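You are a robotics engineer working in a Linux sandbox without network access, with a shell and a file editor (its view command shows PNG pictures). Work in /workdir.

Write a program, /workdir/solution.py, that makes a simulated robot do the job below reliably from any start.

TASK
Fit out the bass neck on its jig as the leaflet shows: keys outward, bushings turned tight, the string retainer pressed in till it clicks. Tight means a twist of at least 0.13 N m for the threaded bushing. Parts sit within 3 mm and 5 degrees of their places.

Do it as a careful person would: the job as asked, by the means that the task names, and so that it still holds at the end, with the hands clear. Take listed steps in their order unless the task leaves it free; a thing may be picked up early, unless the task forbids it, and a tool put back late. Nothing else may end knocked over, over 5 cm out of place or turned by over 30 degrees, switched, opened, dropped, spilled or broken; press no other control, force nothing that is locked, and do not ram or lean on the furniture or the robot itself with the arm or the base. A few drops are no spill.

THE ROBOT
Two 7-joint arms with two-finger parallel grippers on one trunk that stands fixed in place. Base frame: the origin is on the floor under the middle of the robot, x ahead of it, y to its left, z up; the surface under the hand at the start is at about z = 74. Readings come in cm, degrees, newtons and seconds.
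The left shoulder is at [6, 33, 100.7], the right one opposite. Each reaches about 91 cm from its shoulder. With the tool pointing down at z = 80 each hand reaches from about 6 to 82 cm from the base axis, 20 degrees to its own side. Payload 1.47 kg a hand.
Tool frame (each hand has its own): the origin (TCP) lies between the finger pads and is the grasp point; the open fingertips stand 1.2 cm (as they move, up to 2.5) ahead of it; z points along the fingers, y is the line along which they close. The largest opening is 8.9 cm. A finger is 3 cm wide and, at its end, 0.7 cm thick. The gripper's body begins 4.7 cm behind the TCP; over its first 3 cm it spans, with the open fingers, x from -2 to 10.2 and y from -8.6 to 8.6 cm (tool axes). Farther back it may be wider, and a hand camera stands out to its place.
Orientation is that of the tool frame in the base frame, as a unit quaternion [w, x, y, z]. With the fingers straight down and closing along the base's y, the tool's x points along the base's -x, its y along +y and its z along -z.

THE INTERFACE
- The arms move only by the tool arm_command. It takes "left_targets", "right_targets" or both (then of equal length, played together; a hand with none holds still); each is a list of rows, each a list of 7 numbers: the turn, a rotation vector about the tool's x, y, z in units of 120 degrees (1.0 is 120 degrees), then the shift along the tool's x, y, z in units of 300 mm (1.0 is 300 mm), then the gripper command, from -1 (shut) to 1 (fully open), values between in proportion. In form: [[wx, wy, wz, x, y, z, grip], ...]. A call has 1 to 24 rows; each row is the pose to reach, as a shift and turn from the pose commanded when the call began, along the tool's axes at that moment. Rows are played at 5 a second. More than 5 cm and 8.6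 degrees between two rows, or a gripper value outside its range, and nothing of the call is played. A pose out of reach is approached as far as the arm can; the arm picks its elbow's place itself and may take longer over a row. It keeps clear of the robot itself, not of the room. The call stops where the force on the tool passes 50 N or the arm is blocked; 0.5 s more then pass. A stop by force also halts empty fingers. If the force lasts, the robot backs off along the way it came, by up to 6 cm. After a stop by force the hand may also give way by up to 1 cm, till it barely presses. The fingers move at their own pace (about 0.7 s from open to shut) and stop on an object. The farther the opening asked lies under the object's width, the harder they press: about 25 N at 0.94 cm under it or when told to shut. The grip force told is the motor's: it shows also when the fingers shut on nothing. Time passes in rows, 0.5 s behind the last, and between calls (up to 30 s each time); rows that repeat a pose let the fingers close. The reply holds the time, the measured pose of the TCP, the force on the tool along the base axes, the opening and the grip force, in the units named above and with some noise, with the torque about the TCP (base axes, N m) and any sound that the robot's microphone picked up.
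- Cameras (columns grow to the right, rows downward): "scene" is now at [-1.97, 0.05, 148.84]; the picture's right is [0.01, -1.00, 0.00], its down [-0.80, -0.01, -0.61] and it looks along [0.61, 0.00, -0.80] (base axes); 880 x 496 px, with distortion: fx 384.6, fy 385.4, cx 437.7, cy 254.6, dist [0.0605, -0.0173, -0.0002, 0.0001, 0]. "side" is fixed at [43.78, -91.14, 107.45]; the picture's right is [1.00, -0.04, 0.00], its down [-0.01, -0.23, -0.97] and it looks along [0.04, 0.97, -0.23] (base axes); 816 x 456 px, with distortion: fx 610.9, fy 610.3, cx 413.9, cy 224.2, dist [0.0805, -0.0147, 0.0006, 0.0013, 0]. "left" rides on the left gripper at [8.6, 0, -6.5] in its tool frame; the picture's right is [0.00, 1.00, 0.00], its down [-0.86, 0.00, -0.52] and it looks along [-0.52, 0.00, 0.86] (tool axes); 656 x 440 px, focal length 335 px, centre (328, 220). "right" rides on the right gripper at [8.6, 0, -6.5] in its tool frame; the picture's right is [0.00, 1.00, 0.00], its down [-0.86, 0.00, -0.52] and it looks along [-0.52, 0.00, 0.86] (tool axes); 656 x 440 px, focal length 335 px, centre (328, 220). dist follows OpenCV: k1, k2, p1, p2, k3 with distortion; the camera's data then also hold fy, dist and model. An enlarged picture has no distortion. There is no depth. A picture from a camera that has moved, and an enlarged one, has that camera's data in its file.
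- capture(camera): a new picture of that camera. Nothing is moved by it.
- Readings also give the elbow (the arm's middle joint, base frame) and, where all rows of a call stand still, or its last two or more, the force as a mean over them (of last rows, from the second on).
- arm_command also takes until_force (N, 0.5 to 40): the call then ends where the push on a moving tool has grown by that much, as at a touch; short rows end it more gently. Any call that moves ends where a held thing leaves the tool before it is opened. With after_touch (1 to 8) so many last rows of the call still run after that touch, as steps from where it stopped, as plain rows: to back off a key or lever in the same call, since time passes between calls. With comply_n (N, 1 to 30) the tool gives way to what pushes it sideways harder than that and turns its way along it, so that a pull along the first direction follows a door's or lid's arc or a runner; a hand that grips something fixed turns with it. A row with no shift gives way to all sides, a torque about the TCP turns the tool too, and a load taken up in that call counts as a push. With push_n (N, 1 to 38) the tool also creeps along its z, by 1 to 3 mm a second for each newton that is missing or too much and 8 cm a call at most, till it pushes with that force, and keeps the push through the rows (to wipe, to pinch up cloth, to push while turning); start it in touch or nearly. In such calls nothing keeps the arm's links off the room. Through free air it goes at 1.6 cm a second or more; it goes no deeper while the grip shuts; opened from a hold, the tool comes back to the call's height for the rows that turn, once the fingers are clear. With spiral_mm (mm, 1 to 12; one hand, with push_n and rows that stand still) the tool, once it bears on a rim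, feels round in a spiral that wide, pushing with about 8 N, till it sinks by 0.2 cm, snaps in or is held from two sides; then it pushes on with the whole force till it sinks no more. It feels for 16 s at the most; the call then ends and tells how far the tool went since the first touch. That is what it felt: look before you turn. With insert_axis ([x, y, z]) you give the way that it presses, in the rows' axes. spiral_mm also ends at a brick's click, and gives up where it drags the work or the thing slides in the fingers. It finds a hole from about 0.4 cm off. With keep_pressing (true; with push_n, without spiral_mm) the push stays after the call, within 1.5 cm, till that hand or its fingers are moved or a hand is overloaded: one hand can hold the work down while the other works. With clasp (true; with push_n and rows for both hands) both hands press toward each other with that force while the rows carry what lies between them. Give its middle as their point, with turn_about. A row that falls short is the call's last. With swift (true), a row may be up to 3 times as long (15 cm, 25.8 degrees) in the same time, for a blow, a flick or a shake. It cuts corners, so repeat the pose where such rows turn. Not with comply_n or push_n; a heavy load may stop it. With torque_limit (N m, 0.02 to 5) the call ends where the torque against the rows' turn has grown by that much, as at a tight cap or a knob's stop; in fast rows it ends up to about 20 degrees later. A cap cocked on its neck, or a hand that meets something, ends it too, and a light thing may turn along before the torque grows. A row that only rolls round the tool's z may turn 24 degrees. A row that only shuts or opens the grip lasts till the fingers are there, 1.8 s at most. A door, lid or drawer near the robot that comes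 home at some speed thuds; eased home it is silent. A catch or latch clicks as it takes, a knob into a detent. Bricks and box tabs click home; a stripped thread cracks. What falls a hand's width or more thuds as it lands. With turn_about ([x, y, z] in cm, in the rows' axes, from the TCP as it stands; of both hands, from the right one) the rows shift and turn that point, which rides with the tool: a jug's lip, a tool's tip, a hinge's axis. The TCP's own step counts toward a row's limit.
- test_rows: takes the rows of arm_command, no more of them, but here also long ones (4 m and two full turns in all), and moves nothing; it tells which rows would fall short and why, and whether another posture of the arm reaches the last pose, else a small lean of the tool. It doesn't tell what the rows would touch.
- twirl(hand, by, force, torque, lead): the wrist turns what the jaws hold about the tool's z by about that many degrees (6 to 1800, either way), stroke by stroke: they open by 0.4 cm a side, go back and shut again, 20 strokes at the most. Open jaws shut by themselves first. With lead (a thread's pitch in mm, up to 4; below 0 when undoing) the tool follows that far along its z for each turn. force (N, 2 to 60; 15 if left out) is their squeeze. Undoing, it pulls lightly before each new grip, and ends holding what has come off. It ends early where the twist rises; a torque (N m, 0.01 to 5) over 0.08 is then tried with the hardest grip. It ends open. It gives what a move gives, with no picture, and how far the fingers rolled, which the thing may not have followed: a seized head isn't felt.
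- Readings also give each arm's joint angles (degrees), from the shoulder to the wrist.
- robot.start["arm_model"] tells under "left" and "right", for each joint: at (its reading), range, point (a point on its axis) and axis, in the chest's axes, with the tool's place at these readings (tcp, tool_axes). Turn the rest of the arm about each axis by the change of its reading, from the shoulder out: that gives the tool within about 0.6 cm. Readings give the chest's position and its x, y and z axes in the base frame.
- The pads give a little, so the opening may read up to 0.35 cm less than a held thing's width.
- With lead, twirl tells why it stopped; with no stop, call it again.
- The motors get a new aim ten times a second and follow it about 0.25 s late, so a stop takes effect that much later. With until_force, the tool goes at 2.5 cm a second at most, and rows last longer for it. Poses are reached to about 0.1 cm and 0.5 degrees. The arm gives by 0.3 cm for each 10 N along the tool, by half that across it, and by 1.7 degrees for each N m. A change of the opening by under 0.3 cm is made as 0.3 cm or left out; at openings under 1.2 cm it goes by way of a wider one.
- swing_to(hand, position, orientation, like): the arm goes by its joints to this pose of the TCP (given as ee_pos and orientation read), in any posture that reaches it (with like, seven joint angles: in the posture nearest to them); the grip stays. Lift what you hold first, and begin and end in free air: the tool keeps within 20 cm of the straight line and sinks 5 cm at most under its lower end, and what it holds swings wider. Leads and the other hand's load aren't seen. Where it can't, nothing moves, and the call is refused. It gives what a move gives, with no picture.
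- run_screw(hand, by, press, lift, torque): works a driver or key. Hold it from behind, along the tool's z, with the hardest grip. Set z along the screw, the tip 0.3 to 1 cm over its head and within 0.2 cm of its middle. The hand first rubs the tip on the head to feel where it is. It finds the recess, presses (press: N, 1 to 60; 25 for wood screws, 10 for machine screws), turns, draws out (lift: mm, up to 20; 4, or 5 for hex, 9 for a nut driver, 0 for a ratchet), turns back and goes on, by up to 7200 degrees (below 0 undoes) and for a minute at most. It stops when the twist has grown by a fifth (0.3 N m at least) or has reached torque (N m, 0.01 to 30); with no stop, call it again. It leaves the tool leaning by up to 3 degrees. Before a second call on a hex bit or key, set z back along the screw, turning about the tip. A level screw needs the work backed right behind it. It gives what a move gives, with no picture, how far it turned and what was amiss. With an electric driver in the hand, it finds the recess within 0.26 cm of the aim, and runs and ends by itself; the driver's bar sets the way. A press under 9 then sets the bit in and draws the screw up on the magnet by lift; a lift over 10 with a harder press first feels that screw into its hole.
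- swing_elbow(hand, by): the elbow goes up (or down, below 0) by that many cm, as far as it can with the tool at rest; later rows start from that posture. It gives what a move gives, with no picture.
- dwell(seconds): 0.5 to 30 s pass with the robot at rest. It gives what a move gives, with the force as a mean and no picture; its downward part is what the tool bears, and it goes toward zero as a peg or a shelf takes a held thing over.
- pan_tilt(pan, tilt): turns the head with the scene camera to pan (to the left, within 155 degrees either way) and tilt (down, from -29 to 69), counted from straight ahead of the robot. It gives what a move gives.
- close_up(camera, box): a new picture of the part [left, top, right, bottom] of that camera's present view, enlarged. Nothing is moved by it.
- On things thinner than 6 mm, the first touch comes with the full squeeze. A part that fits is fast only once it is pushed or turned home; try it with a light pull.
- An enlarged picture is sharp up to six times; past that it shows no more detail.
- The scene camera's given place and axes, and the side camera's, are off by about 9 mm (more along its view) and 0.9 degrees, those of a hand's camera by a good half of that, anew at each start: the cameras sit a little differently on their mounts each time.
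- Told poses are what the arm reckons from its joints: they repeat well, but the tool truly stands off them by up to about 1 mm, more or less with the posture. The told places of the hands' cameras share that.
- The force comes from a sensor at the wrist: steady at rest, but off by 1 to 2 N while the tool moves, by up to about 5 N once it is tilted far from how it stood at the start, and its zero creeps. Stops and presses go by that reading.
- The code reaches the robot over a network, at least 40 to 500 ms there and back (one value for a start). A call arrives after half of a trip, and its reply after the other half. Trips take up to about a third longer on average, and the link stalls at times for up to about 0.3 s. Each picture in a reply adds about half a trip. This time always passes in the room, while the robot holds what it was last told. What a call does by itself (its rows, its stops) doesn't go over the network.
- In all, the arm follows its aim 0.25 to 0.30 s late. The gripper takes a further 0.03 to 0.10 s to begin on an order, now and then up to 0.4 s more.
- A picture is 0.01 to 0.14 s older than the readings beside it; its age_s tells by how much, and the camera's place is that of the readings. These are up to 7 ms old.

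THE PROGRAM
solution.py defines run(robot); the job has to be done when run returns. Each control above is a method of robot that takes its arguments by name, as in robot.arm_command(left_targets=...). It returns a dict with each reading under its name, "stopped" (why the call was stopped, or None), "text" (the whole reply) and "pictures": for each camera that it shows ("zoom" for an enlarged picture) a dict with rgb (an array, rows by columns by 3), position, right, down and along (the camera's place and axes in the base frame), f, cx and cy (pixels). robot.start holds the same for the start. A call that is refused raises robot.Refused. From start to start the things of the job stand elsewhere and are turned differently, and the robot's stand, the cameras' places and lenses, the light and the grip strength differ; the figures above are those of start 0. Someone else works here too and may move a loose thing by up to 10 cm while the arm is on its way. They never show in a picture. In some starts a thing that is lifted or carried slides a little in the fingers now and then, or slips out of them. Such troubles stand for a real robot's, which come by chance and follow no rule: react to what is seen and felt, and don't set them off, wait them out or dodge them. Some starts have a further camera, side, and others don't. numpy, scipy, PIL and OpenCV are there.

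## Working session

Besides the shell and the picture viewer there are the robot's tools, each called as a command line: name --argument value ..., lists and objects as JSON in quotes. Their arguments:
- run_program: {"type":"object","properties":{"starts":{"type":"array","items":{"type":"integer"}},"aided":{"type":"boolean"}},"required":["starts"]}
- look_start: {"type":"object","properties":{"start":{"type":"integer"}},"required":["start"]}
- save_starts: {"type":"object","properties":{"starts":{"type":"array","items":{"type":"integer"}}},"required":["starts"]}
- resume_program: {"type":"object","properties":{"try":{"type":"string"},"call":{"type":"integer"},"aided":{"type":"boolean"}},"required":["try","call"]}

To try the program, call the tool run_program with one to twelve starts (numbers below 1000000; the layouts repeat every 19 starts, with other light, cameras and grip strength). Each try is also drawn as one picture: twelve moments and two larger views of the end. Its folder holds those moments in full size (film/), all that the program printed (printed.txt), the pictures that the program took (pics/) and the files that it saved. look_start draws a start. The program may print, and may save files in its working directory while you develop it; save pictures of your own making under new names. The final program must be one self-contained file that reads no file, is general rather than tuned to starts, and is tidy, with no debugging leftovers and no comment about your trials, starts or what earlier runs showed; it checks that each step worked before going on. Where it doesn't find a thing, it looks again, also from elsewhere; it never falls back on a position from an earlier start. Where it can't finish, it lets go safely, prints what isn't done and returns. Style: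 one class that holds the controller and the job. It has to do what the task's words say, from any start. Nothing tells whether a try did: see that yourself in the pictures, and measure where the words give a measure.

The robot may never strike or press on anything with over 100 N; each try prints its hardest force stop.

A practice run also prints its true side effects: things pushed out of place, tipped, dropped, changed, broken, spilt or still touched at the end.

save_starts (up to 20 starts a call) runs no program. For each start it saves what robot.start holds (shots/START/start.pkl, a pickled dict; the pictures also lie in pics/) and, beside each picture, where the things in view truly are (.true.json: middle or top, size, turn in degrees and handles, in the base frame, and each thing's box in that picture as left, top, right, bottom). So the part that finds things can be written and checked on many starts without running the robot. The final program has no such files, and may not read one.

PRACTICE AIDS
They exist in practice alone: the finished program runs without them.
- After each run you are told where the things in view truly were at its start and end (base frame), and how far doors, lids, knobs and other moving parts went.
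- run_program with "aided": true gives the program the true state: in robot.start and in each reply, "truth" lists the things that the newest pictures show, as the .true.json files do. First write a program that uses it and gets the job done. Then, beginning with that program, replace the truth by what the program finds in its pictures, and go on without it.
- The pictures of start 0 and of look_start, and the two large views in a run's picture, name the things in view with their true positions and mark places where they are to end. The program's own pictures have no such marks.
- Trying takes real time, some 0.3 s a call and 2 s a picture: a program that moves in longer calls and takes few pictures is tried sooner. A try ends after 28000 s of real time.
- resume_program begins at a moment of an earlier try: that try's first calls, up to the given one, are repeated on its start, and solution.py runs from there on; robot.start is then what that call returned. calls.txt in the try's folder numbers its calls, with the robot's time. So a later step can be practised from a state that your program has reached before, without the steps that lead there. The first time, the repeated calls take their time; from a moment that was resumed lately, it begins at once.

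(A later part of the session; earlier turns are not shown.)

run_program --starts '[2,4,10,8]'

```text
start 2: the program ran to its end; ended at 1094 s after 310 calls; force stops 0; side effects: none; picture: runs/016_start2/film.png
truly, at the start (base frame, cm): machine head middle [38.9, 27.5, 76.4], turned 72.0 degrees; machine head middle [38.8, 17.0, 76.4], turned -132.0 degrees; machine head middle [40.3, 37.7, 76.4], turned 179.0 degrees; machine head middle [43.9, 3.1, 76.4], turned -79.0 degrees; bass neck middle [67.3, 5.9, 75.0], turned 100.0 degrees; bone nut middle [32.2, 16.1, 74.6], turned -3.0 degrees; threaded bushing middle [32.9, -0.8, 74.8], turned 110.0 degrees; threaded bushing middle [42.8, -3.5, 75.7], turned -110.0 degrees; threaded bushing middle [36.6, -17.6, 74.8], turned -109.0 degrees; threaded bushing middle [32.0, 10.2, 74.8], turned 80.0 degrees; string retainer middle [37.2, 4.9, 74.8], turned 154.0 degrees; bushing board middle [41.6, -11.3, 74.9], turned -91.0 degrees; power plug middle [53.7, -34.1, 74.5], turned 90.0 degrees; power lead middle [42.5, -36.2, 74.2]; power plug middle [53.7, -38.3, 74.5], turned 90.0 degrees; burnt valve middle [40.8, 64.0, 79.2], turned -90.0 degrees
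truly, at the end (base frame, cm): machine head middle [55.9, 28.5, 77.6], turned 89.0 degrees; machine head middle [46.7, 28.5, 77.6], turned -90.0 degrees; machine head middle [55.9, 23.4, 77.6], turned 89.0 degrees; machine head middle [46.7, 23.6, 77.6], turned -91.0 degrees; bass neck middle [51.3, 7.7, 77.6], turned -90.0 degrees; bone nut middle [51.4, 18.8, 78.7], turned 90.0 degrees; threaded bushing middle [48.8, 23.5, 78.0], turned 135.0 degrees; threaded bushing middle [53.8, 28.5, 78.0], turned -108.0 degrees; threaded bushing middle [53.8, 23.5, 78.0], turned -48.0 degrees; threaded bushing middle [48.8, 28.5, 78.0], turned 75.0 degrees; string retainer middle [51.3, 21.1, 78.1], turned -179.0 degrees; patch lead middle [42.3, -44.8, 74.3]; power lead middle [42.5, -53.4, 74.2]; power lead middle [42.5, -36.2, 74.2]; burnt valve middle [40.8, 64.0, 79.2], turned -90.0 degrees; valve holder middle [40.8, 64.0, 74.9], turned -90.0 degrees
real 739s The neck is fitted out.

start 4: the program ran to its end; ended at 694 s after 297 calls; force stops 0; side effects: none; picture: runs/016_start4/film.png
truly, at the start (base frame, cm): machine head middle [45.0, 18.5, 76.4], turned 161.0 degrees; machine head middle [59.6, 24.8, 76.4], turned -148.0 degrees; machine head middle [52.4, -2.2, 76.4], turned -95.0 degrees; machine head middle [43.2, -16.5, 76.4], turned -178.0 degrees; bass neck middle [77.1, -2.1, 75.0], turned -96.0 degrees; bone nut middle [67.8, -1.3, 74.6], turned -17.0 degrees; threaded bushing middle [51.8, -10.0, 74.8], turned 148.0 degrees; threaded bushing middle [43.4, -37.1, 74.8], turned 152.0 degrees; threaded bushing middle [45.6, -2.1, 74.8], turned 36.0 degrees; threaded bushing middle [66.4, -11.1, 74.8], turned 128.0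 degrees; string retainer middle [46.0, -7.7, 74.8], turned -157.0 degrees; bushing board middle [48.3, -27.5, 74.9], turned -90.0 degrees; burnt valve middle [50.8, 49.0, 79.2], turned -90.0 degrees; valve holder middle [50.8, 49.0, 74.9], turned -90.0 degrees
truly, at the end (base frame, cm): machine head middle [65.9, 13.5, 77.6], turned 90.0 degrees; machine head middle [56.7, 13.5, 77.6], turned -90.0 degrees; machine head middle [56.7, 8.5, 77.6], turned -90.0 degrees; machine head middle [65.9, 8.5, 77.6], turned 90.0 degrees; bass neck middle [77.1, -2.1, 75.0], turned -96.0 degrees; bone nut middle [67.8, -1.3, 74.6], turned -17.0 degrees; threaded bushing middle [51.8, -10.0, 74.8], turned 148.0 degrees; threaded bushing middle [43.4, -37.1, 74.8], turned 152.0 degrees; threaded bushing middle [45.6, -2.1, 74.8], turned 36.0 degrees; threaded bushing middle [66.4, -11.1, 74.8], turned 128.0 degrees; string retainer middle [46.0, -7.7, 74.8], turned -157.0 degrees; burnt valve middle [50.8, 49.0, 79.2], turned -90.0 degrees; valve holder middle [50.8, 49.0, 74.9], turned -90.0 degrees; power lead middle [52.5, -51.2, 74.2]; bushing board middle [48.3, -27.5, 74.9], turned -90.0 degrees; patch lead middle [52.3, -59.7, 74.3]
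real 466s ck: the right hand cannot look from [79. 19. 88.]|neck: the right hand cannot look from [79. 19. 88.]|neck: the right hand cannot look from [79. 19. 88.]|neck: the right hand cannot look from [79. 19. 88.]|neck: the right hand cannot look from [79. 19. 88.]|neck: the right hand cannot look from [79. 19. 88.]|Not done: neck, bushing 1, tightening 1, bushing 2, tightening 2, bushing 3, tightening 3,

start 10: the program ran to its end; ended at 1374 s after 377 calls; force stops 0; side effects: none; picture: runs/016_start10/film.png
truly, at the start (base frame, cm): machine head middle [49.2, 39.4, 76.4], turned 155.0 degrees; machine head middle [39.4, 30.3, 76.4], turned 45.0 degrees; machine head middle [38.6, 23.2, 76.4], turned 91.0 degrees; machine head middle [34.2, 15.3, 76.4], turned -164.0 degrees; bass neck middle [67.3, 11.4, 75.0], turned -95.0 degrees; bone nut middle [37.2, 5.7, 74.6], turned 72.0 degrees; threaded bushing middle [31.9, 27.2, 74.8], turned -92.0 degrees; threaded bushing middle [58.1, 14.7, 74.8], turned -67.0 degrees; threaded bushing middle [49.5, -21.7, 74.8], turned 160.0 degrees; threaded bushing middle [41.0, 11.0, 74.8], turned 89.0 degrees; string retainer middle [46.5, -3.5, 75.0], turned -157.0 degrees; bushing board middle [38.3, -12.5, 74.9], turned -90.0 degrees; burnt valve middle [40.8, 64.0, 79.2], turned -90.0 degrees; power lead middle [42.5, -36.2, 74.2]; power plug middle [53.7, -34.1, 74.5], turned 90.0 degrees
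truly, at the end (base frame, cm): machine head middle [46.7, 28.5, 77.6], turned -91.0 degrees; machine head middle [55.9, 23.5, 77.6], turned 90.0 degrees; machine head middle [55.9, 28.5, 77.6], turned 89.0 degrees; machine head middle [46.7, 23.5, 77.6], turned -91.0 degrees; bass neck middle [51.3, 7.8, 77.6], turned -90.0 degrees; bone nut middle [51.4, 18.8, 78.7], turned 90.0 degrees; threaded bushing middle [48.8, 23.5, 78.0], turned -105.0 degrees; threaded bushing middle [48.8, 28.5, 78.0], turned -109.0 degrees; threaded bushing middle [53.8, 23.5, 78.0], turned -169.0 degrees; threaded bushing middle [53.8, 28.5, 78.0], turned 74.0 degrees; string retainer middle [51.3, 21.1, 78.1], turned 164.0 degrees; patch lead middle [42.3, -44.8, 74.3]; power lead middle [42.5, -53.4, 74.2]; power lead middle [42.5, -36.2, 74.2]; burnt valve middle [40.8, 64.0, 79.2], turned -90.0 degrees; valve holder middle [40.8, 64.0, 74.9], turned -90.0 degrees
real 917s bushing 3: the bushing has moved|nut: arm_command was refused: row 1 steps farther than a row can; nothing moved|The neck is fitted out.

start 8: the program ran to its end; ended at 1375 s after 440 calls; force stops 0; side effects: none; picture: runs/016_start8/film.png
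truly, at the start (base frame, cm): machine head middle [29.3, 39.5, 76.4], turned 32.0 degrees; machine head middle [27.4, 20.3, 76.4], turned 39.0 degrees; machine head middle [41.6, 26.5, 76.4], turned 71.0 degrees; machine head middle [22.4, -27.3, 76.4], turned 11.0 degrees; bass neck middle [58.6, 9.9, 75.0], turned -85.0 degrees; bone nut middle [47.8, 12.1, 74.6], turned 134.0 degrees; threaded bushing middle [26.5, 7.3, 74.8], turned -16.0 degrees; threaded bushing middle [33.0, 7.4, 74.8], turned -143.0 degrees; threaded bushing middle [34.1, -8.7, 74.8], turned 144.0 degrees; threaded bushing middle [35.4, -28.7, 74.8], turned 38.0 degrees; string retainer middle [51.5, -25.6, 74.8], turned -94.0 degrees; bushing board middle [28.3, -22.5, 74.9], turned -90.0 degrees; scrap tray middle [45.3, 50.5, 75.5], turned -90.0 degrees; burnt valve middle [30.8, 54.0, 79.2], turned -90.0 degrees; valve holder middle [30.8, 54.0, 74.9], turned -90.0 degrees
truly, at the end (base frame, cm): machine head middle [36.7, 13.6, 77.6], turned -91.0 degrees; machine head middle [36.7, 18.6, 77.6], turned -91.0 degrees; machine head middle [45.9, 18.5, 77.6], turned 89.0 degrees; machine head middle [45.9, 13.5, 77.6], turned 89.0 degrees; bass neck middle [41.4, -2.2, 77.6], turned -90.0 degrees; bone nut middle [41.4, 8.8, 78.7], turned 90.0 degrees; threaded bushing middle [43.8, 18.5, 78.0], turned 14.0 degrees; threaded bushing middle [38.8, 18.5, 78.0], turned -167.0 degrees; threaded bushing middle [38.8, 13.5, 78.0], turned 134.0 degrees; threaded bushing middle [43.8, 13.5, 78.0], turned 73.0 degrees; string retainer middle [41.3, 11.1, 78.1], turned 179.0 degrees; burnt valve middle [30.8, 54.0, 79.2], turned -90.0 degrees; power lead middle [32.5, -46.2, 74.2]; valve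 holder middle [30.8, 54.0, 74.9], turned -90.0 degrees; patch lead middle [32.3, -54.7, 74.3]; power plug middle [43.7, -44.1, 74.5], turned 90.0 degrees
real 965s head 2: the head has moved|head 3: the head is not properly in the fingers|head 4: neither hand can get at the nut|bushing 2: the bushing is not properly in the fingers|The neck is fitted out.
```

```bash
cd /workdir && ./lg 16:4 "fit_neck" 220 | head -60
```

```text
== fit_neck () call 108
 fit check_seated head [111, 113] sup 0.80 [58.82 13.42 75.21] yaw -89.6 d [ 0.08 0.04 0.01 -1.01 -1.17 0.32]
 fit check_seated head [111, 113] sup 0.80 [63.88 13.48 75.2 ] yaw 90.2 d [-0.04 -0.1 0 -0.34 -0.01 0.07]
 fit check_seated head [111, 113] sup 0.84 [58.83 8.44 75.21] yaw -90.3 d [ 0.06 0.04 0.01 0.15 -0.13 -0.39]
 fit check_seated head [111, 113] sup 0.76 [63.84 8.49 75.16] yaw 89.7 d [-0.02 -0.04 -0.04 -0.72 0.29 -0.45]
 plan neck fit right w 4.8 o 6.8 lean 40 roll 0 to [61.29 11.01 76.6 ] tilt 0 0.4s
neck: the right hand cannot look from [79. 19. 88.]
== fit_neck () call 116
== survey () call 116
 things [('neck', [78.9, 16.0], -96), ('board', [48.2, -27.5], 90), ('bushing', [51.8, -10.1], 30), ('bushing', [66.4, -11.2], 10), ('bushing', [45.5, -2.2], 40), ('bushing', [43.3, -37.1], 30), ('nut', [67.8, -1.4], 160
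 fit check_seated head [131, 133] sup 0.83 [58.9 13.43 75.28] yaw -89.8 d [ 0.07 0.12 0.08 -0.09 -0.85 0.1 ]
 fit check_seated head [131, 133] sup 0.83 [63.9 13.48 75.25] yaw 90.3 d [-0.03 -0.11 0.05 -0.38 -0.01 0.18]
 fit check_seated head [131, 133] sup 0.84 [58.91 8.48 75.3 ] yaw -90.1 d [ 0.03 0.11 0.1 0.43 0.34 -0.27]
 fit check_seated head [131, 133] sup 0.79 [63.87 8.49 75.22] yaw 90.1 d [-0.03 -0.07 0.02 -0.8 0.58 -0.07]
 plan neck fit right w 4.8 o 6.8 lean 40 roll 0 to [61.29 11.01 76.6 ] tilt 0 0.4s
neck: the right hand cannot look from [79. 19. 88.]
== fit_neck () call 136
== survey () call 136
 things [('neck', [78.8, 16.0], -96), ('board', [48.2, -27.6], 90), ('bushing', [51.8, -10.0], 30), ('bushing', [66.4, -11.1], 10), ('bushing', [45.5, -2.1], 40), ('bushing', [43.3, -37.1], 30), ('nut', [67.8, -1.3], 160
 fit check_seated head [151, 153] sup 0.82 [58.85 13.42 75.21] yaw -89.7 d [ 0.09 0.06 0.01 0.17 -0.31 0.21]
 fit check_seated head [151, 153] sup 0.88 [63.87 13.45 75.18] yaw 90.2 d [-0.06 -0.09 -0.02 -0.28 -0.02 0.02]
 fit check_seated head [151, 153] sup 0.85 [58.83 8.41 75.18] yaw -90.0 d [ 0.09 0.03 -0.02 0.02 0.16 -0.18]
 fit check_seated head [151, 153] sup 0.85 [63.83 8.44 75.17] yaw 90.1 d [-0.08 -0.03 -0.03 -0.4 0.18 -0.05]
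 plan neck fit right w 4.8 o 6.8 lean 40 roll 0 to [61.29 11.01 76.6 ] tilt 0 0.4s
neck: the right hand cannot look from [79. 19. 88.]
== fit_neck () call 156
== survey () call 156
 things [('neck', [78.8, 16.0], -96), ('board', [48.2, -27.5], 90), ('bushing', [51.7, -10.0], 30), ('bushing', [66.4, -11.1], 10), ('bushing', [45.5, -2.1], 40), ('bushing', [43.3, -37.1], 30), ('nut', [67.8, -1.3], 160
 fit check_seated head [171, 173] sup 0.83 [58.84 13.43 75.26] yaw -89.3 d [ 0.08 0.05 0.06 -0.7 -0.16 0.58]
 fit check_seated head [171, 173] sup 0.85 [63.88 13.47 75.24] yaw 90.1 d [-0.04 -0.1 0.04 -0.25 -0.09 0 ]
 fit check_seated head [171, 173] sup 0.86 [58.82 8.42 75.18] yaw -90.1 d [ 0.08 0.03 -0.02 -0.12 -0.11 -0.25]
 fit check_seated head [171, 173] sup 0.85 [63.84 8.45 75.19] yaw 90.1 d [-0.06 -0.05 -0.01 -0.27 0.18 0 ]
 plan neck fit right w 4.8 o 6.8 lean 40 roll 0 to [61.29 11.01 76.6 ] tilt 0 0.4s
neck: the right hand cannot look from [79. 19. 88.]
== fit_neck () call 176
== survey () call 176
 things [('neck', [78.9, 16.0], -96), ('board', [48.2, -27.6], 90), ('bushing', [51.8, -10.1], 30), ('bushing', [66.4, -11.1], 10), ('bushing', [45.5, -2.1], 30), ('bushing', [43.4, -37.1], 30), ('nut', [67.8, -1.4], 160
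 fit check_seated head [191, 193] sup 0.80 [58.82 13.42 75.2 ] yaw -89.6 d [ 0.08 0.04 0 -0.68 -1.19 0.23]
 fit check_seated head [191, 193] sup 0.82 [63.88 13.48 75.19] yaw 90.2 d [-0.03 -0.09 -0.01 -0.18 -0.08 0.08]
 fit check_seated head [191, 193] sup 0.84 [58.83 8.44 75.2 ] yaw -90.2 d [ 0.06 0.03 0 0.27 -0.05 -0.36]
 fit check_seated head [191, 193] sup 0.77 [63.83 8.49 75.14] yaw 89.7 d [-0.02 -0.03 -0.06 -0.78 0.34 -0.43]
 plan neck fit right w 4.8 o 6.8 lean 40 roll 0 to [61.29 11.01 76.6 ] tilt 0 0.4s
neck: the right hand cannot look from [79. 19. 88.]
== fit_neck () call 196
== survey () call 196
 things [('neck', [78.9, 16.0], -96), ('board', [48.2, -27.6], 90), ('bushing', [51.8, -10.0], 30), ('bushing', [66.4, -11.1], 10), ('bushing', [45.5, -2.1], 40), ('bushing', [43.3, -37.1], 30), ('nut', [67.8, -1.3], 160
 fit check_seated head [211, 213] sup 0.83 [58.84 13.43 75.22] yaw -89.7 d [ 0.07 0.06 0.02 -0.67 -0.9 0.14]
 fit check_seated head [211, 213] sup 0.86 [63.88 13.48 75.2 ] yaw 90.2 d [-0.03 -0.1 0 -0.26 -0.04 0.11]
 fit check_seated head [211, 213] sup 0.85 [58.85 8.44 75.22] yaw -90.2 d [ 0.06 0.05 0.02 0.26 0.01 -0.37]
 fit check_seated head [211, 213] sup 0.79 [63.85 8.47 75.16] yaw 90.0 d [-0.04 -0.05 -0.04 -0.73 0.48 -0.17]
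 plan neck fit right w 4.8 o 6.8 lean 40 roll 0 to [61.29 11.01 76.6 ] tilt 0 0.4s
neck: the right hand cannot look from [79. 19. 88.]
== fit_neck () call 216
== survey () call 216
 things [('neck', [78.9, 16.0], -96), ('board', [48.2, -27.6], 90), ('bushing', [51.8, -10.0], 30), ('bushing', [66.4, -11.1], 10), ('bushing', [45.5, -2.1], 40), ('bushing', [43.3, -37.1], 30), ('nut', [67.8, -1.4], 160
 fit check_seated head [231, 233] sup 0.83 [58.81 13.44 75.18] yaw -89.6 d [ 0.06 0.03 -0.02 -0.11 -0.27 0.27]
 fit check_seated head [231, 233] sup 0.86 [63.85 13.48 75.15] yaw 90.2 d [-0.04 -0.06 -0.05 -0.31 0.04 0.1 ]
 fit check_seated head [231, 233] sup 0.85 [58.8 8.44 75.15] yaw -90.0 d [ 0.07 0 -0.05 -0.1 0.11 -0.19]
 fit check_seated head [231, 233] sup 0.83 [63.81 8.46 75.14] yaw 90.1 d [-0.05 -0.01 -0.06 -0.32 0.09 -0.08]
 plan neck fit right w 4.8 o 6.8 lean 40 roll 0 to [61.29 11.01 76.6 ] tilt 0 0.4s
```

```bash
cd /workdir && for s in 2 10 8; do echo "--- $s"; grep -v "^#\|^   fit\|^    " runs/016_start$s/log.txt | cut -c1-170 | grep -v "lower" | head -120; done
```

```text
--- 2
== find_jig () call 0
   jig [(array([51.26, 26.04]), -90.23, array([ 0.  ,  0.26,  0.78, -0.01,  0.04,  0.79])), (array([51.19, 26.03]), -89.84, array([ 0.01,  0.08, -0.41,  0.07,  0.11,  0.2
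== fit_head ((-2.5, -2.5),) call 24
== survey () call 24
   things [('neck', [70.5, -12.1], 99), ('board', [41.6, -11.3], 90), ('head', [40.4, 15.8], -130), ('head', [40.3, 35.6], 180), ('head', [45.9, 3.5], -80), ('head', [36.
   plan head fit left w 0.9 o 2.3 lean 0 roll 0 to [48.77 28.55 75.2 ] tilt 0 0.1s
   best inspect head [39, 41] sup 0.90 [40.33 15.67 74.  ] yaw -132.2 tilt 0
   plan head fit left w 0.9 o 2.3 lean 0 roll 0 to [48.77 28.55 75.2 ] tilt 0 0.1s
== fit_head ((-2.5, 2.5),) call 52
   plan head fit left w 0.9 o 2.3 lean 0 roll 0 to [53.77 28.53 75.2 ] tilt 0 0.0s
   best inspect head [55, 57] sup 0.88 [36.85 28.17 74.  ] yaw 71.7 tilt 0
   plan head fit left w 0.9 o 2.3 lean 0 roll 0 to [53.77 28.53 75.2 ] tilt 0 0.0s
== fit_head ((2.5, -2.5),) call 68
   plan head fit left w 0.9 o 2.3 lean 0 roll 0 to [48.75 23.55 75.2 ] tilt 0 0.1s
   best inspect head [71, 73] sup 0.84 [45.95  3.56 74.  ] yaw -78.9 tilt 0
   plan head fit left w 0.9 o 2.3 lean 0 roll 0 to [48.75 23.55 75.2 ] tilt 0 0.0s
== fit_head ((2.5, 2.5),) call 88
   plan head fit left w 0.9 o 2.3 lean 0 roll 0 to [53.75 23.53 75.2 ] tilt 0 0.1s
   best inspect head [91, 93] sup 0.88 [40.23 35.63 74.  ] yaw 179.0 tilt 0
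   plan head fit left w 0.9 o 2.3 lean 0 roll 0 to [53.75 23.53 75.2 ] tilt 0 0.1s
== fit_neck () call 104
   plan neck fit left w 4.8 o 6.8 lean 0 roll 0 to [51.26 26.04 76.6 ] tilt 0 0.1s
   best inspect neck [111, 114] sup 0.84 [ 70.5  -12.06  74.  ] yaw 99.7 tilt 0
   plan neck fit left w 4.8 o 6.8 lean 0 roll 0 to [51.26 26.04 76.6 ] tilt 0 0.1s
   -> press -0.02
== start_bushing (1,) call 137
   plan bushing fit left w 1.7 o 2.7 lean 0 roll 0 to [48.77 28.55 77.22] tilt 0 0.2s
   best inspect bushing [140, 142] sup 0.72 [31.96 10.24 74.  ] yaw 19.3 tilt 0
   plan bushing fit left w 1.7 o 2.7 lean 0 roll 0 to [48.77 28.55 77.22] tilt 0 0.1s
   SLID [-0.1  -0.    0.01] [ 0.22 -2.95  0.06]
   SLID [-0.07 -0.01 -0.04] [ 0.24 -3.46  0.46]
== tighten_bushing (1,) call 177
   best tighten_bushing bushing [182] sup 0.93 [48.68 28.48 77.24] yaw -165.3 tilt 0
== start_bushing (2,) call 182
   plan bushing fit left w 1.7 o 2.7 lean 0 roll 0 to [53.77 28.53 77.22] tilt 0 0.1s
   best inspect bushing [185, 187] sup 0.39 [42.77 -3.6  74.  ] yaw 11.3 tilt 0
   best fit_anyhow bushing [185, 187, 189] sup 0.87 [42.62 -3.5  74.99] yaw 9.3 tilt 9
   best fit_anyhow bushing [185, 187, 189] sup 0.87 [42.62 -3.5  74.99] yaw 9.3 tilt 9
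   plan bushing fit left w 1.7 o 2.7 lean 9 roll 0 to [53.77 28.53 77.22] tilt 0 0.0s
== tighten_bushing (2,) call 200
   best tighten_bushing bushing [205] sup 0.95 [53.68 28.5  77.24] yaw -168.6 tilt 0
== start_bushing (3,) call 205
   plan bushing fit left w 1.7 o 2.7 lean 0 roll 0 to [48.75 23.55 77.22] tilt 0 0.1s
   best inspect bushing [208, 210] sup 0.72 [32.92 -0.67 74.  ] yaw -9.7 tilt 0
   plan bushing fit left w 1.7 o 2.7 lean 0 roll 0 to [48.75 23.55 77.22] tilt 0 0.1s
== tighten_bushing (3,) call 225
   best tighten_bushing bushing [230] sup 0.97 [48.88 23.59 77.22] yaw 14.5 tilt 0
== start_bushing (4,) call 230
   plan bushing fit left w 1.7 o 2.7 lean 0 roll 0 to [53.75 23.53 77.22] tilt 0 0.1s
   best inspect bushing [233, 235] sup 0.60 [ 36.56 -17.62  74.  ] yaw 11.5 tilt 0
   best fit_anyhow bushing [233, 235, 237] sup 0.71 [ 36.59 -17.63  74.16] yaw 10.4 tilt 1
   best fit_anyhow bushing [233, 235, 237] sup 0.73 [ 36.59 -17.63  74.16] yaw 10.3 tilt 1
   plan bushing fit left w 1.7 o 2.7 lean 1 roll 0 to [53.75 23.53 77.22] tilt 0 0.1s
== tighten_bushing (4,) call 248
   best tighten_bushing bushing [252] sup 0.99 [53.77 23.63 77.25] yaw 71.4 tilt 0
== fit_nut () call 252
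   plan nut fit left w 0.6 o 1.8 lean 0 roll 0 to [51.23 18.82 78.08] tilt 0 0.0s
   best inspect nut [255, 257] sup 0.95 [32.17 16.13 74.  ] yaw -2.6 tilt 0
   plan nut fit left w 0.6 o 1.8 lean 0 roll 0 to [51.23 18.82 78.08] tilt 0 0.0s
   -> press 0.01
== fit_retainer () call 273
   plan retainer give right w 0.4 o 1.4 lean 0 roll 0 to [37.58  4.77 74.4 ] tilt 180 0.1s
   best inspect retainer [277, 279] sup 0.80 [37.74  4.73 74.8 ] yaw -25.9 tilt 90
   plan retainer give right w 0.4 o 1.6 lean 0 roll 0 to [37.74  4.73 74.8 ] tilt 90 0.0s
   best hand_over retainer [290, 292] sup 0.93 [45.06  0.04 83.03] yaw 90.5 tilt 45
   -> press 0.02
The neck is fitted out.
--- 10
== find_jig () call 0
   jig [(array([51.3 , 26.17]), -89.7, array([ 0.9 ,  0.4 ,  0.5 ,  0.33,  0.29, -0.08])), (array([51.2 , 26.05]), -89.81, array([-0.31, -0.17, -0.29, -0.03, -0.36,  0.02
== fit_head ((-2.5, -2.5),) call 24
== survey () call 24
   things [('neck', [68.6, 29.8], -93), ('board', [38.3, -12.5], 90), ('head', [34.7, 13.4], -165), ('head', [36.5, 23.2], 90), ('head', [37.7, 31.9], 45), ('head', [48.2
   plan head fit left w 0.9 o 2.3 lean 0 roll 0 to [48.78 28.65 75.2 ] tilt 0 0.1s
   best inspect head [39, 41] sup 0.66 [48.31 37.57 74.  ] yaw 157.0 tilt 0
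   plan head fit left w 0.9 o 2.3 lean 0 roll 0 to [48.78 28.65 75.2 ] tilt 0 0.1s
== fit_head ((-2.5, 2.5),) call 56
   plan head fit left w 0.9 o 2.3 lean 0 roll 0 to [53.78 28.68 75.2 ] tilt 0 0.0s
   best inspect head [59, 61] sup 0.83 [36.51 23.27 74.  ] yaw 91.8 tilt 0
   plan head fit left w 0.9 o 2.3 lean 0 roll 0 to [53.78 28.68 75.2 ] tilt 0 0.0s
== fit_head ((2.5, -2.5),) call 72
   plan head fit left w 0.9 o 2.3 lean 0 roll 0 to [48.81 23.65 75.2 ] tilt 0 0.1s
   best inspect head [75, 77] sup 0.82 [34.76 13.42 74.  ] yaw -163.8 tilt 0
   plan head fit left w 0.9 o 2.3 lean 0 roll 0 to [48.81 23.65 75.2 ] tilt 0 0.1s
== fit_head ((2.5, 2.5),) call 88
   plan head fit left w 0.9 o 2.3 lean 0 roll 0 to [53.81 23.68 75.2 ] tilt 0 0.0s
   best inspect head [91, 93] sup 0.73 [37.8  31.93 74.  ] yaw 45.4 tilt 0
   plan head fit left w 0.9 o 2.3 lean 0 roll 0 to [53.81 23.68 75.2 ] tilt 0 0.0s
== fit_neck () call 104
   plan neck fit left w 4.8 o 6.8 lean 0 roll 0 to [51.3  26.17 76.6 ] tilt 0 0.0s
   best inspect neck [111, 113] sup 0.75 [68.71 29.78 74.  ] yaw -94.3 tilt 0
   plan neck fit left w 4.8 o 6.8 lean 0 roll 0 to [51.3  26.17 76.6 ] tilt 0 0.0s
   SLID [-0.04  0.01 -0.24] [-0.17 -0.63 -0.03]
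   -> press -0.04
== start_bushing (1,) call 132
   plan bushing fit left w 1.7 o 2.7 lean 0 roll 0 to [48.78 28.65 77.22] tilt 0 0.1s
   best inspect bushing [135, 137] sup 0.56 [58.01 14.83 74.  ] yaw -6.6 tilt 0
   best fit_anyhow bushing [135, 137, 139] sup 0.75 [58.11 14.88 74.13] yaw -7.2 tilt 0
   best fit_anyhow bushing [135, 137, 139] sup 0.74 [58.12 14.9  74.13] yaw -7.3 tilt 0
   plan bushing fit left w 1.7 o 2.7 lean 0 roll -0 to [48.78 28.65 77.22] tilt 0 0.1s
== tighten_bushing (1,) call 150
   best tighten_bushing bushing [155] sup 0.94 [48.7  28.67 77.21] yaw -168.5 tilt 0
== start_bushing (2,) call 155
   plan bushing fit left w 1.7 o 2.7 lean 0 roll 0 to [53.78 28.68 77.22] tilt 0 0.1s
   best inspect bushing [158, 160] sup 0.85 [40.99 11.15 74.  ] yaw 29.3 tilt 0
   plan bushing fit left w 1.7 o 2.7 lean 0 roll 0 to [53.78 28.68 77.22] tilt 0 0.2s
   SLID [-0.09 -0.   -0.01] [ 0.19 -3.18  0.2 ]
== tighten_bushing (2,) call 179
   best tighten_bushing bushing [183] sup 0.92 [53.82 28.68 77.18] yaw 73.8 tilt 0
== start_bushing (3,) call 183
   plan bushing fit left w 1.7 o 2.7 lean 0 roll 0 to [48.81 23.65 77.22] tilt 0 0.1s
   best inspect bushing [186, 188] sup 0.83 [31.84 27.33 74.  ] yaw 27.9 tilt 0
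   plan bushing fit left w 1.7 o 2.7 lean 0 roll 0 to [48.81 23.65 77.22] tilt 0 0.1s
bushing 3: the bushing has moved
== start_bushing (3,) call 192
== survey () call 192
   things [('board', [38.3, -12.5], 90), ('bushing', [49.5, -21.6], 40), ('bushing', [35.0, 23.1], 30), ('nut', [37.2, 5.8], 70), ('retainer', [46.5, -3.5], 0)]
   plan bushing fit left w 1.7 o 2.7 lean 0 roll 0 to [48.81 23.65 77.22] tilt 0 0.1s
   best inspect bushing [206, 208] sup 0.86 [34.98 23.12 74.  ] yaw 25.2 tilt 0
   plan bushing fit left w 1.7 o 2.7 lean 0 roll 0 to [48.81 23.65 77.22] tilt 0 0.1s
== tighten_bushing (3,) call 223
   best tighten_bushing bushing [228] sup 0.93 [48.75 23.67 77.22] yaw -165.3 tilt 0
== start_bushing (4,) call 228
   plan bushing fit left w 1.7 o 2.7 lean 0 roll 0 to [53.81 23.68 77.22] tilt 0 0.1s
   best inspect bushing [231, 233] sup 0.74 [ 49.59 -21.52  74.  ] yaw 40.9 tilt 0
   plan bushing fit left w 1.7 o 2.7 lean 0 roll 0 to [53.81 23.68 77.22] tilt 0 0.1s
== tighten_bushing (4,) call 244
   best tighten_bushing bushing [248] sup 0.95 [53.71 23.65 77.21] yaw -169.0 tilt 0
== fit_nut () call 248
   plan nut fit left w 0.6 o 1.8 lean 0 roll 0 to [51.33 18.95 78.08] tilt 0 0.0s
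   best inspect nut [251, 253] sup 0.49 [37.3   5.84 74.  ] yaw 72.2 tilt 0
   best fit_anyhow nut [251, 253, 255] sup 0.67 [37.3   5.88 75.25] yaw 72.1 tilt 179
   best fit_anyhow nut [251, 253, 255] sup 0.68 [37.3   5.88 75.25] yaw 72.1 tilt 179
   plan nut give right w 4.4 o 5.4 lean 1 roll -0 to [37.3   5.88 75.25] tilt 179 0.0s
   best hand_over nut [267, 269] sup 0.67 [45.13  0.09 93.94] yaw -85.3 tilt 91
   SLID [-0.34  0.1   0.55] [-1.79  9.05 -3.27]
nut: arm_command was refused: row 1 steps farther than a row can; nothing moved
== fit_nut () call 282
== survey () call 282
   things [('board', [38.3, -12.5], 90), ('nut', [36.3, 3.6], 175), ('retainer', [46.5, -3.5], 0)]
   plan nut fit left w 0.6 o 1.8 lean 0 roll 0 to [51.33 18.95 78.08] tilt 0 0.0s
   best inspect nut [296, 298] sup 0.46 [36.27  3.64 74.  ] yaw 176.7 tilt 0
   best fit_anyhow nut [296, 298, 300] sup 0.60 [36.43  3.61 75.3 ] yaw 176.7 tilt 180
   best fit_anyhow nut [296, 298, 300] sup 0.61 [36.43  3.61 75.3 ] yaw 176.7 tilt 180
   plan nut give right w 4.4 o 5.4 lean 0 roll -0 to [36.43  3.61 75.3 ] tilt 180 0.0s
   best hand_over nut [312, 314] sup 0.87 [45.05  0.17 93.92] yaw 90.6 tilt 92
   -> press -0.04
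== fit_retainer () call 339
   plan retainer give right w 0.4 o 1.4 lean 0 roll 0 to [46.48 -3.5  74.4 ] tilt 180 0.1s
   best inspect retainer [343, 345] sup 0.66 [46.52 -3.49 74.4 ] yaw -8.1 tilt 180
   plan retainer give right w 0.4 o 1.4 lean 0 roll 0 to [46.52 -3.49 74.4 ] tilt 180 0.1s
   best hand_over retainer [356, 358] sup 0.93 [45.08  0.02 93.85] yaw -90.7 tilt 90
   -> press 0.02
The neck is fitted out.
--- 8
== find_jig () call 0
   jig [(array([41.27, 16.01]), -90.11, array([ 0.06, -0.61,  1.35, -0.65, -0.25, -0.36])), (array([41.24, 15.97]), -90.0, array([-0.26, -0.33,  0.11,  0.21,  0.46, -0.26
== fit_head ((-2.5, -2.5),) call 24
== survey () call 24
   things [('neck', [56.9, 28.2], -84), ('board', [28.2, -22.4], 90), ('head', [26.0, 21.9], 40), ('head', [39.6, 27.3], 70), ('head', [28.1, 41.5], 30), ('head', [21.9, 
   plan head fit left w 0.9 o 2.3 lean 20 roll 0 to [38.77 18.52 75.2 ] tilt 0 0.4s
   best inspect head [39, 41] sup 0.85 [26.13 21.94 74.  ] yaw 39.1 tilt 0
   plan head fit left w 0.9 o 2.3 lean 20 roll 0 to [38.77 18.52 75.2 ] tilt 0 0.2s
== fit_head ((-2.5, 2.5),) call 72
   plan head fit left w 0.9 o 2.3 lean 0 roll 0 to [43.77 18.51 75.2 ] tilt 0 0.0s
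   best inspect head [75, 77] sup 0.87 [39.62 27.25 74.  ] yaw 71.3 tilt 0
   plan head fit left w 0.9 o 2.3 lean 0 roll 0 to [43.77 18.51 75.2 ] tilt 0 0.0s
head 2: the head has moved
== fit_head ((-2.5, 2.5),) call 81
== survey () call 81
   things [('neck', [56.9, 28.2], -84), ('board', [28.3, -22.6], 90), ('head', [40.9, 34.9], 80), ('head', [21.9, -25.2], 15), ('head', [28.1, 41.5], 30), ('bushing', [34
   plan head fit left w 0.9 o 2.3 lean 0 roll 0 to [43.77 18.51 75.2 ] tilt 0 0.0s
   best inspect head [105, 107] sup 0.79 [40.96 34.88 74.  ] yaw 81.6 tilt 0
   plan head fit left w 0.9 o 2.3 lean 0 roll 0 to [43.77 18.51 75.2 ] tilt 0 0.0s
== fit_head ((2.5, -2.5),) call 118
   plan head fit left w 0.9 o 2.3 lean 20 roll 0 to [38.76 13.52 75.2 ] tilt 0 0.1s
   best inspect head [121, 123] sup 0.72 [28.16 41.39 74.  ] yaw 31.6 tilt 0
   plan head fit left w 0.9 o 2.3 lean 20 roll 0 to [38.76 13.52 75.2 ] tilt 0 0.2s
head 3: the head is not properly in the fingers
== fit_head ((2.5, -2.5),) call 132
== survey () call 132
   things [('neck', [56.9, 28.2], -84), ('board', [28.2, -22.4], 90), ('head', [33.4, 28.9], -25), ('head', [21.9, -25.2], 15), ('bushing', [32.9, 7.4], 40), ('bushing', 
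   plan head fit left w 0.9 o 2.3 lean 0 roll 0 to [38.76 13.52 75.2 ] tilt 0 0.0s
   best inspect head [146, 148] sup 0.77 [33.35 28.97 74.  ] yaw -23.0 tilt 0
   plan head fit left w 0.9 o 2.3 lean 0 roll 0 to [38.76 13.52 75.2 ] tilt 0 0.0s
== fit_head ((2.5, 2.5),) call 159
   plan nut move left w 0.6 o 1.8 lean 0 roll 0 to [26.24  0.04 74.  ] tilt 0 0.2s
   best inspect nut [162, 164] sup 0.57 [47.77 12.06 74.  ] yaw 133.9 tilt 0
   best fit_anyhow nut [162, 164, 166] sup 0.78 [47.78 12.05 75.33] yaw 133.8 tilt 179
   best fit_anyhow nut [162, 164, 166] sup 0.78 [47.78 12.05 75.33] yaw 133.8 tilt 179
head 4: neither hand can get at the nut
== fit_head ((2.5, 2.5),) call 166
== survey () call 166
   things [('neck', [56.9, 28.1], -84), ('board', [28.2, -22.6], 90), ('head', [21.9, -25.2], 15), ('bushing', [32.9, 7.4], 40), ('bushing', [34.0, -8.7], 30), ('bushing'
   plan nut move left w 0.6 o 1.8 lean 0 roll 0 to [26.24  0.04 74.  ] tilt 0 0.2s
   best inspect nut [180, 182] sup 0.66 [47.76 12.06 74.  ] yaw 133.9 tilt 0
   plan nut move left w 0.6 o 1.8 lean 0 roll 0 to [26.24  0.04 74.  ] tilt 0 0.2s
   plan head fit left w 0.9 o 2.3 lean 0 roll 0 to [43.76 13.51 75.2 ] tilt 0 0.0s
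   best inspect head [196, 198] sup 0.79 [ 22.01 -25.16  74.  ] yaw 10.4 tilt 0
   plan head fit left w 0.9 o 2.3 lean 0 roll 0 to [43.76 13.51 75.2 ] tilt 0 0.0s
== fit_neck () call 209
   plan neck fit left w 4.8 o 6.8 lean 0 roll 0 to [41.27 16.01 76.6 ] tilt 0 0.0s
   best inspect neck [216, 218] sup 0.77 [57.  28.1 74. ] yaw -85.2 tilt 0
   plan neck fit left w 4.8 o 6.8 lean 0 roll 0 to [41.27 16.01 76.6 ] tilt 0 0.0s
   -> press -0.02
== start_bushing (1,) call 237
   plan bushing fit left w 1.7 o 2.7 lean 0 roll 0 to [38.77 18.52 77.22] tilt 0 0.1s
   best inspect bushing [240, 242] sup 0.72 [33.01  7.48 74.  ] yaw 37.3 tilt 0
   plan bushing fit left w 1.7 o 2.7 lean 0 roll 0 to [38.77 18.52 77.22] tilt 0 0.1s
   SLID [-0.15 -0.01 -0.  ] [ 0.29 -4.38  0.1 ]
== tighten_bushing (1,) call 261
   best tighten_bushing bushing [266] sup 0.93 [38.75 18.5  77.21] yaw -166.9 tilt 0
== start_bushing (2,) call 266
   plan bushing fit left w 1.7 o 2.7 lean 0 roll 0 to [43.77 18.51 77.22] tilt 0 0.1s
   best inspect bushing [269, 271] sup 0.72 [26.52  7.31 74.  ] yaw 44.1 tilt 0
   plan bushing fit left w 1.7 o 2.7 lean 0 roll 0 to [43.77 18.51 77.22] tilt 0 0.1s
bushing 2: the bushing is not properly in the fingers
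== start_bushing (2,) call 280
== survey () call 280
   things [('board', [28.2, -22.6], 90), ('bushing', [34.0, -8.7], 30), ('bushing', [35.3, -28.7], 40), ('bushing', [27.3, 7.8], 30), ('nut', [26.1, 0.0], 90), ('retainer
   plan bushing fit left w 1.7 o 2.7 lean 0 roll 0 to [43.77 18.51 77.22] tilt 0 0.1s
   best inspect bushing [294, 296] sup 0.82 [27.36  7.98 74.  ] yaw 45.4 tilt 0
   plan bushing fit left w 1.7 o 2.7 lean 0 roll 0 to [43.77 18.51 77.22] tilt 0 0.1s
== tighten_bushing (2,) call 307
   best tighten_bushing bushing [312] sup 0.97 [43.77 18.49 77.24] yaw -166.7 tilt 0
== start_bushing (3,) call 312
   plan bushing fit left w 1.7 o 2.7 lean 0 roll 0 to [38.76 13.52 77.22] tilt 0 0.1s
   best inspect bushing [315, 317] sup 0.67 [34.02 -8.63 74.  ] yaw 24.2 tilt 0
   plan bushing fit left w 1.7 o 2.7 lean 0 roll 0 to [38.76 13.52 77.22] tilt 0 0.0s
   SLID [-0.1  -0.01 -0.02] [ 0.45 -3.61  0.21]
   SLID [-0.08  0.   -0.03] [ 0.07 -3.4  -0.21]
== tighten_bushing (3,) call 348
   best tighten_bushing bushing [353] sup 0.93 [38.78 13.49 77.25] yaw -166.1 tilt 0
== start_bushing (4,) call 353
   plan bushing fit left w 1.7 o 2.7 lean 0 roll 0 to [43.76 13.51 77.22] tilt 0 0.1s
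   best inspect bushing [356, 358] sup 0.61 [ 35.33 -28.8   74.  ] yaw 37.9 tilt 0
   best fit_anyhow bushing [356, 358, 360] sup 0.85 [ 35.34 -28.79  74.08] yaw 37.9 tilt 1
   best fit_anyhow bushing [356, 358, 360] sup 0.86 [ 35.34 -28.79  74.08] yaw 37.9 tilt 1
   plan bushing fit left w 1.7 o 2.7 lean 1 roll 0 to [43.76 13.51 77.22] tilt 0 0.1s
   SLID [-0.12 -0.06  0.09] [ 2.54  0.41 -0.17]
== tighten_bushing (4,) call 379
   best tighten_bushing bushing [383] sup 0.96 [43.75 13.53 77.25] yaw 132.8 tilt 0
== fit_nut () call 383
   plan nut fit left w 0.6 o 1.8 lean 0 roll 0 to [41.25  8.79 78.08] tilt 0 0.0s
   best inspect nut [386, 388] sup 0.72 [26.22  0.01 74.  ] yaw 89.7 tilt 0
   plan nut fit left w 0.6 o 1.8 lean 0 roll 0 to [41.25  8.79 78.08] tilt 0 0.0s
   -> press -0.02
== fit_retainer () call 404
   plan retainer give right w 0.4 o 1.4 lean 0 roll 0 to [ 51.41 -25.21  74.4 ] tilt 180 0.1s
   best inspect retainer [408, 410] sup 0.71 [ 51.45 -25.13  74.8 ] yaw 86.2 tilt 90
   plan retainer give right w 0.4 o 1.6 lean 0 roll 0 to [ 51.45 -25.13  74.8 ] tilt 90 0.0s
   best hand_over retainer [420, 422] sup 0.92 [45.03  0.14 83.11] yaw 90.4 tilt 44
   -> press 0.01
The neck is fitted out.
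```

```bash
cd /workdir && ./lg 16:10 "fit_nut () call 248" 200 | head -50; cat dev/ov.py; ls runs/016_start10 | grep "f25\|f29\|f30"
```

```text
== fit_nut () call 248
 plan nut fit left w 0.6 o 1.8 lean 0 roll 0 to [51.33 18.95 78.08] tilt 0 0.0s
 best inspect nut [251, 253] sup 0.49 [37.3 5.84 74. ] yaw 72.2 tilt 0
 fit inspect nut [251, 253, 255] sup 0.57 [37.29 5.85 74. ] yaw 72.2 d [0.01 0.01 0 0. 0 0.03]
 best fit_anyhow nut [251, 253, 255] sup 0.67 [37.3 5.88 75.25] yaw 72.1 tilt 179
 best fit_anyhow nut [251, 253, 255] sup 0.68 [37.3 5.88 75.25] yaw 72.1 tilt 179
 plan nut give right w 4.4 o 5.4 lean 1 roll -0 to [37.3 5.88 75.25] tilt 179 0.0s
 fit take nut [259] sup 0.92 [37.23 5.75 75.25] yaw 72.2 d [ 0.14 0.03 0 0. 0 -0.03]
#260 1097s move<take r n=3 {'uf': 5} [37.21 5.85 76.8 ] yaw -107.6 tilt 1.3 w 5.39 F [-0.1, 0.4, 0.0] 
#261 1099s grip<take r n=2 [37.21 5.85 76.82] yaw -107.6 tilt 1.3 w 4.41 F [-0.1, 0.5, -0.1] 
#262 1101s move<take r n=3 [37.2 5.86 78.01] yaw -107.6 tilt 1.3 w 4.41 F [0.0, 0.6, -0.2] 
#263 1107s move<carry r n=24 [42.27 1.06 88.24] yaw 148.5 tilt 58.2 w 4.41 F [1.0, 2.3, 0.2] 
#264 1111s move<carry r n=15 [45. -1.47 93.92] yaw 90.0 tilt 90.0 w 4.41 F [4.1, 2.1, -1.7] 
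#265 1112s grip<hand_over l n=2 [ 31.97 45.02 101.99] yaw 120.0 tilt 0.2 w 2.31 F [0.1, -0.3, 0.2] 
#266 1117s swing<hand_over<fetch swing l n=0 [44.99 10.34 90.89] yaw 135.0 tilt 90.2 w 2.31 F [-0.9, -0.2, 1.0] 
#268 1120s move<hand_over l n=3 [45.02 5.78 93.89] yaw -31.0 tilt 89.6 w 2.31 F [-0.8, 0.0, 1.1] 
 best hand_over nut [267, 269] sup 0.67 [45.13 0.09 93.94] yaw -85.3 tilt 91
#270 1123s move<hand_over l n=2 {'uf': 4} [44.85 3.29 93.87] yaw 143.0 tilt 91.3 w 2.31 F [-0.9, -0.1, 1.2] 
#271 1124s grip<hand_over l n=2 [44.86 3.31 93.86] yaw 148.7 tilt 91.4 w 0.59 F [-0.7, 0.0, 1.4] 
#272 1126s grip<release r n=2 [45.06 -1.57 94. ] yaw 89.9 tilt 89.9 w 6.40 F [4.0, 2.3, -1.8] 
#273 1128s move<hand_over r n=3 [45.02 -7.54 93.98] yaw 90.0 tilt 89.9 w 6.40 F [4.3, 2.2, -1.7] 
 fit sight_held nut [275] sup 0.67 [45.11 0.09 93.99] yaw -85.1 d [ 0.03 -0.04 0 0 0 0.89]
 fit sight_held nut [275] sup 0.68 [45. 0.46 93.94] yaw -89.3 d [ 0.1 0 -0.37 -0.16 4.18 1.61]
 fit sight_held nut [275] sup 0.55 [44.96 -0.39 94.06] yaw -84.8 d [ 0.21 -0.1 -0.03 1.01 -0.31 2.46]
 fit sight_held nut [275] sup 0.49 [45.35 -0.65 94.05] yaw -80.7 d [-0.15 -0.09 -0.24 1.22 -4.37 1.18]
 fit sight_held nut [275] sup 0.43 [44.86 -1.07 94.01] yaw -88.8 d [ 0.37 -0.02 -0.36 -0.95 3.67 1.48]
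 fit sight_held nut [275] sup 0.78 [45.03 0.41 94. ] yaw -89.2 d [ 0.77 -0.06 -0.32 0.18 4.15 2.96]
 fit sight_held nut [275] sup 0.80 [45.52 -0.43 93.86] yaw -94.2 d [ 0.36 0.1 0.05 -1.79 9.05 -3.27]
 fit sight_held nut [275] sup 0.78 [45.96 -0.39 94.03] yaw -75.8 d [-0.08 -0.08 -0.45 0.32 -9.37 -0.1 ]
 fit sight_held nut [275] sup 0.42 [45.92 -1.29 93.89] yaw -88.0 d [ 0.03 0.08 -0.05 -0.5 2.78 -4.51]
 fit sight_held nut [275] sup 0.57 [44.52 -0.05 93.89] yaw -88.5 d [-0.08 0.07 0.1 -0.87 3.34 -0.3 ]
 fit sight_held nut [275] sup 0.41 [44.24 -0.52 93.91] yaw -93.1 d [ 0.24 0.07 0.03 0.32 7.95 -0.28]
 fit sight_held nut [275] sup 0.45 [44.36 -0.91 93.98] yaw -91.4 d [ 0.15 0 -0.06 -0.68 6.28 0.24]
 fit sight_held nut [275] sup 0.43 [44.31 -1.11 94.01] yaw -96.3 d [ 0.22 -0.01 -0.37 -0.33 11.19 0.4 ]
 SLID [-0.34 0.1 0.55] [-1.79 9.05 -3.27]
#276 1139s move<carry l n=24 [50.66 15.32 85.83] yaw 146.1 tilt 19.4 w 0.59 F [0.7, -0.4, -0.1] 
 {'left hand out of reach, approached as far as the arm can': 'row 23 (row 23: joint 5, 7 at its end (1 is at the shoulder); short by 0.3 cm and 3.0 degrees)'}
nut:ommand was refused: row 1 steps farther than a row can; nothing moved
#278 1144s move<carry l n=16 [36.31 3.2 79.5 ] yaw 86.9 tilt 9.2 w 0.59 F [0.8, -0.2, 0.3] 
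#279 1145s move<lower l n=2 [36.26 3.21 79.18] yaw 86.4 tilt 9.2 w 0.59 F [0.7, -0.1, 0.1] 
#280 1148s move<lower l n=9 {'uf': 4} [36.27 3.18 77.32] yaw 86.4 tilt 9.1 w 0.59 F [0.4, -0.3, 0.9] 
 -> lower -0.364
#281 1150s grip<release l n=2 [36.38 3.18 77.33] yaw 86.5 tilt 9.5 w 1.61 F [0.3, 0.0, 0.2] 
== fit_nut () call 282
== survey () call 282
 things [('board', [38.3, -12.5], 90), ('nut', [36.3, 3.6], 175), ('retainer', [46.5, -3.5], 0)]
 plan nut fit left w 0.6 o 1.8 lean 0 roll 0 to [51.33 18.95 78.08] tilt 0 0.0s
 best inspect nut [296, 298] sup 0.46 [36.27 3.64 74. ] yaw 176.7 tilt 0
 fit inspect nut [296, 298, 300] sup 0.38 [36.43 3.61 74. ] yaw 176.7 d [-0.16 0.02 0 0. 0 0.03]
 best fit_anyhow nut [296, 298, 300] sup 0.60 [36.43 3.61 75.3 ] yaw 176.7 tilt 180
# ov.py rundir out cols w item...   item = fit file prefix (f045_head_0) or view (v045)
from data import *
R=sys.argv[1]; R=R if '/' in R else glob.glob('/workdir/runs/%03d_start%s'%(int(R.split(':')[0]),R.split(':')[1] if ':' in R else '*'))[0]
ims=[]
for it in sys.argv[4:]:
    for f in sorted(glob.glob(R+'/'+it+'*.pkl')):
        d=pickle.load(open(f,'rb'))
        if it[0]=='v': im=d['rgb'].copy()
        else:
            v=mk(pickle.load(open(R+'/v%03d.pkl'%d['views'][-1],'rb'))); im=draw(v,d['kind'],d['T'],others=d['others'])
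        cv2.putText(im,f.split('/')[-1][:-4],(4,16),0,.55,(255,255,0)); ims.append(im)
tile(ims,'/tmp/a.png',int(sys.argv[2]),int(sys.argv[3]))
f253_nut_0.pkl
f255_nut_0.pkl
f255_nut_1.pkl
f255_nut_2.pkl
f259_nut_0.pkl
f298_nut_0.pkl
f300_nut_0.pkl
f300_nut_1.pkl
f300_nut_2.pkl
f304_nut_0.pkl
```

```bash
cd /workdir/dev && python3 ov.py 16:10 4 400 v251 v253 v255 f255_nut_0 v296 v298 v300 f300_nut_0 v275 v267 v269 v259
```

```text
(no output)
```

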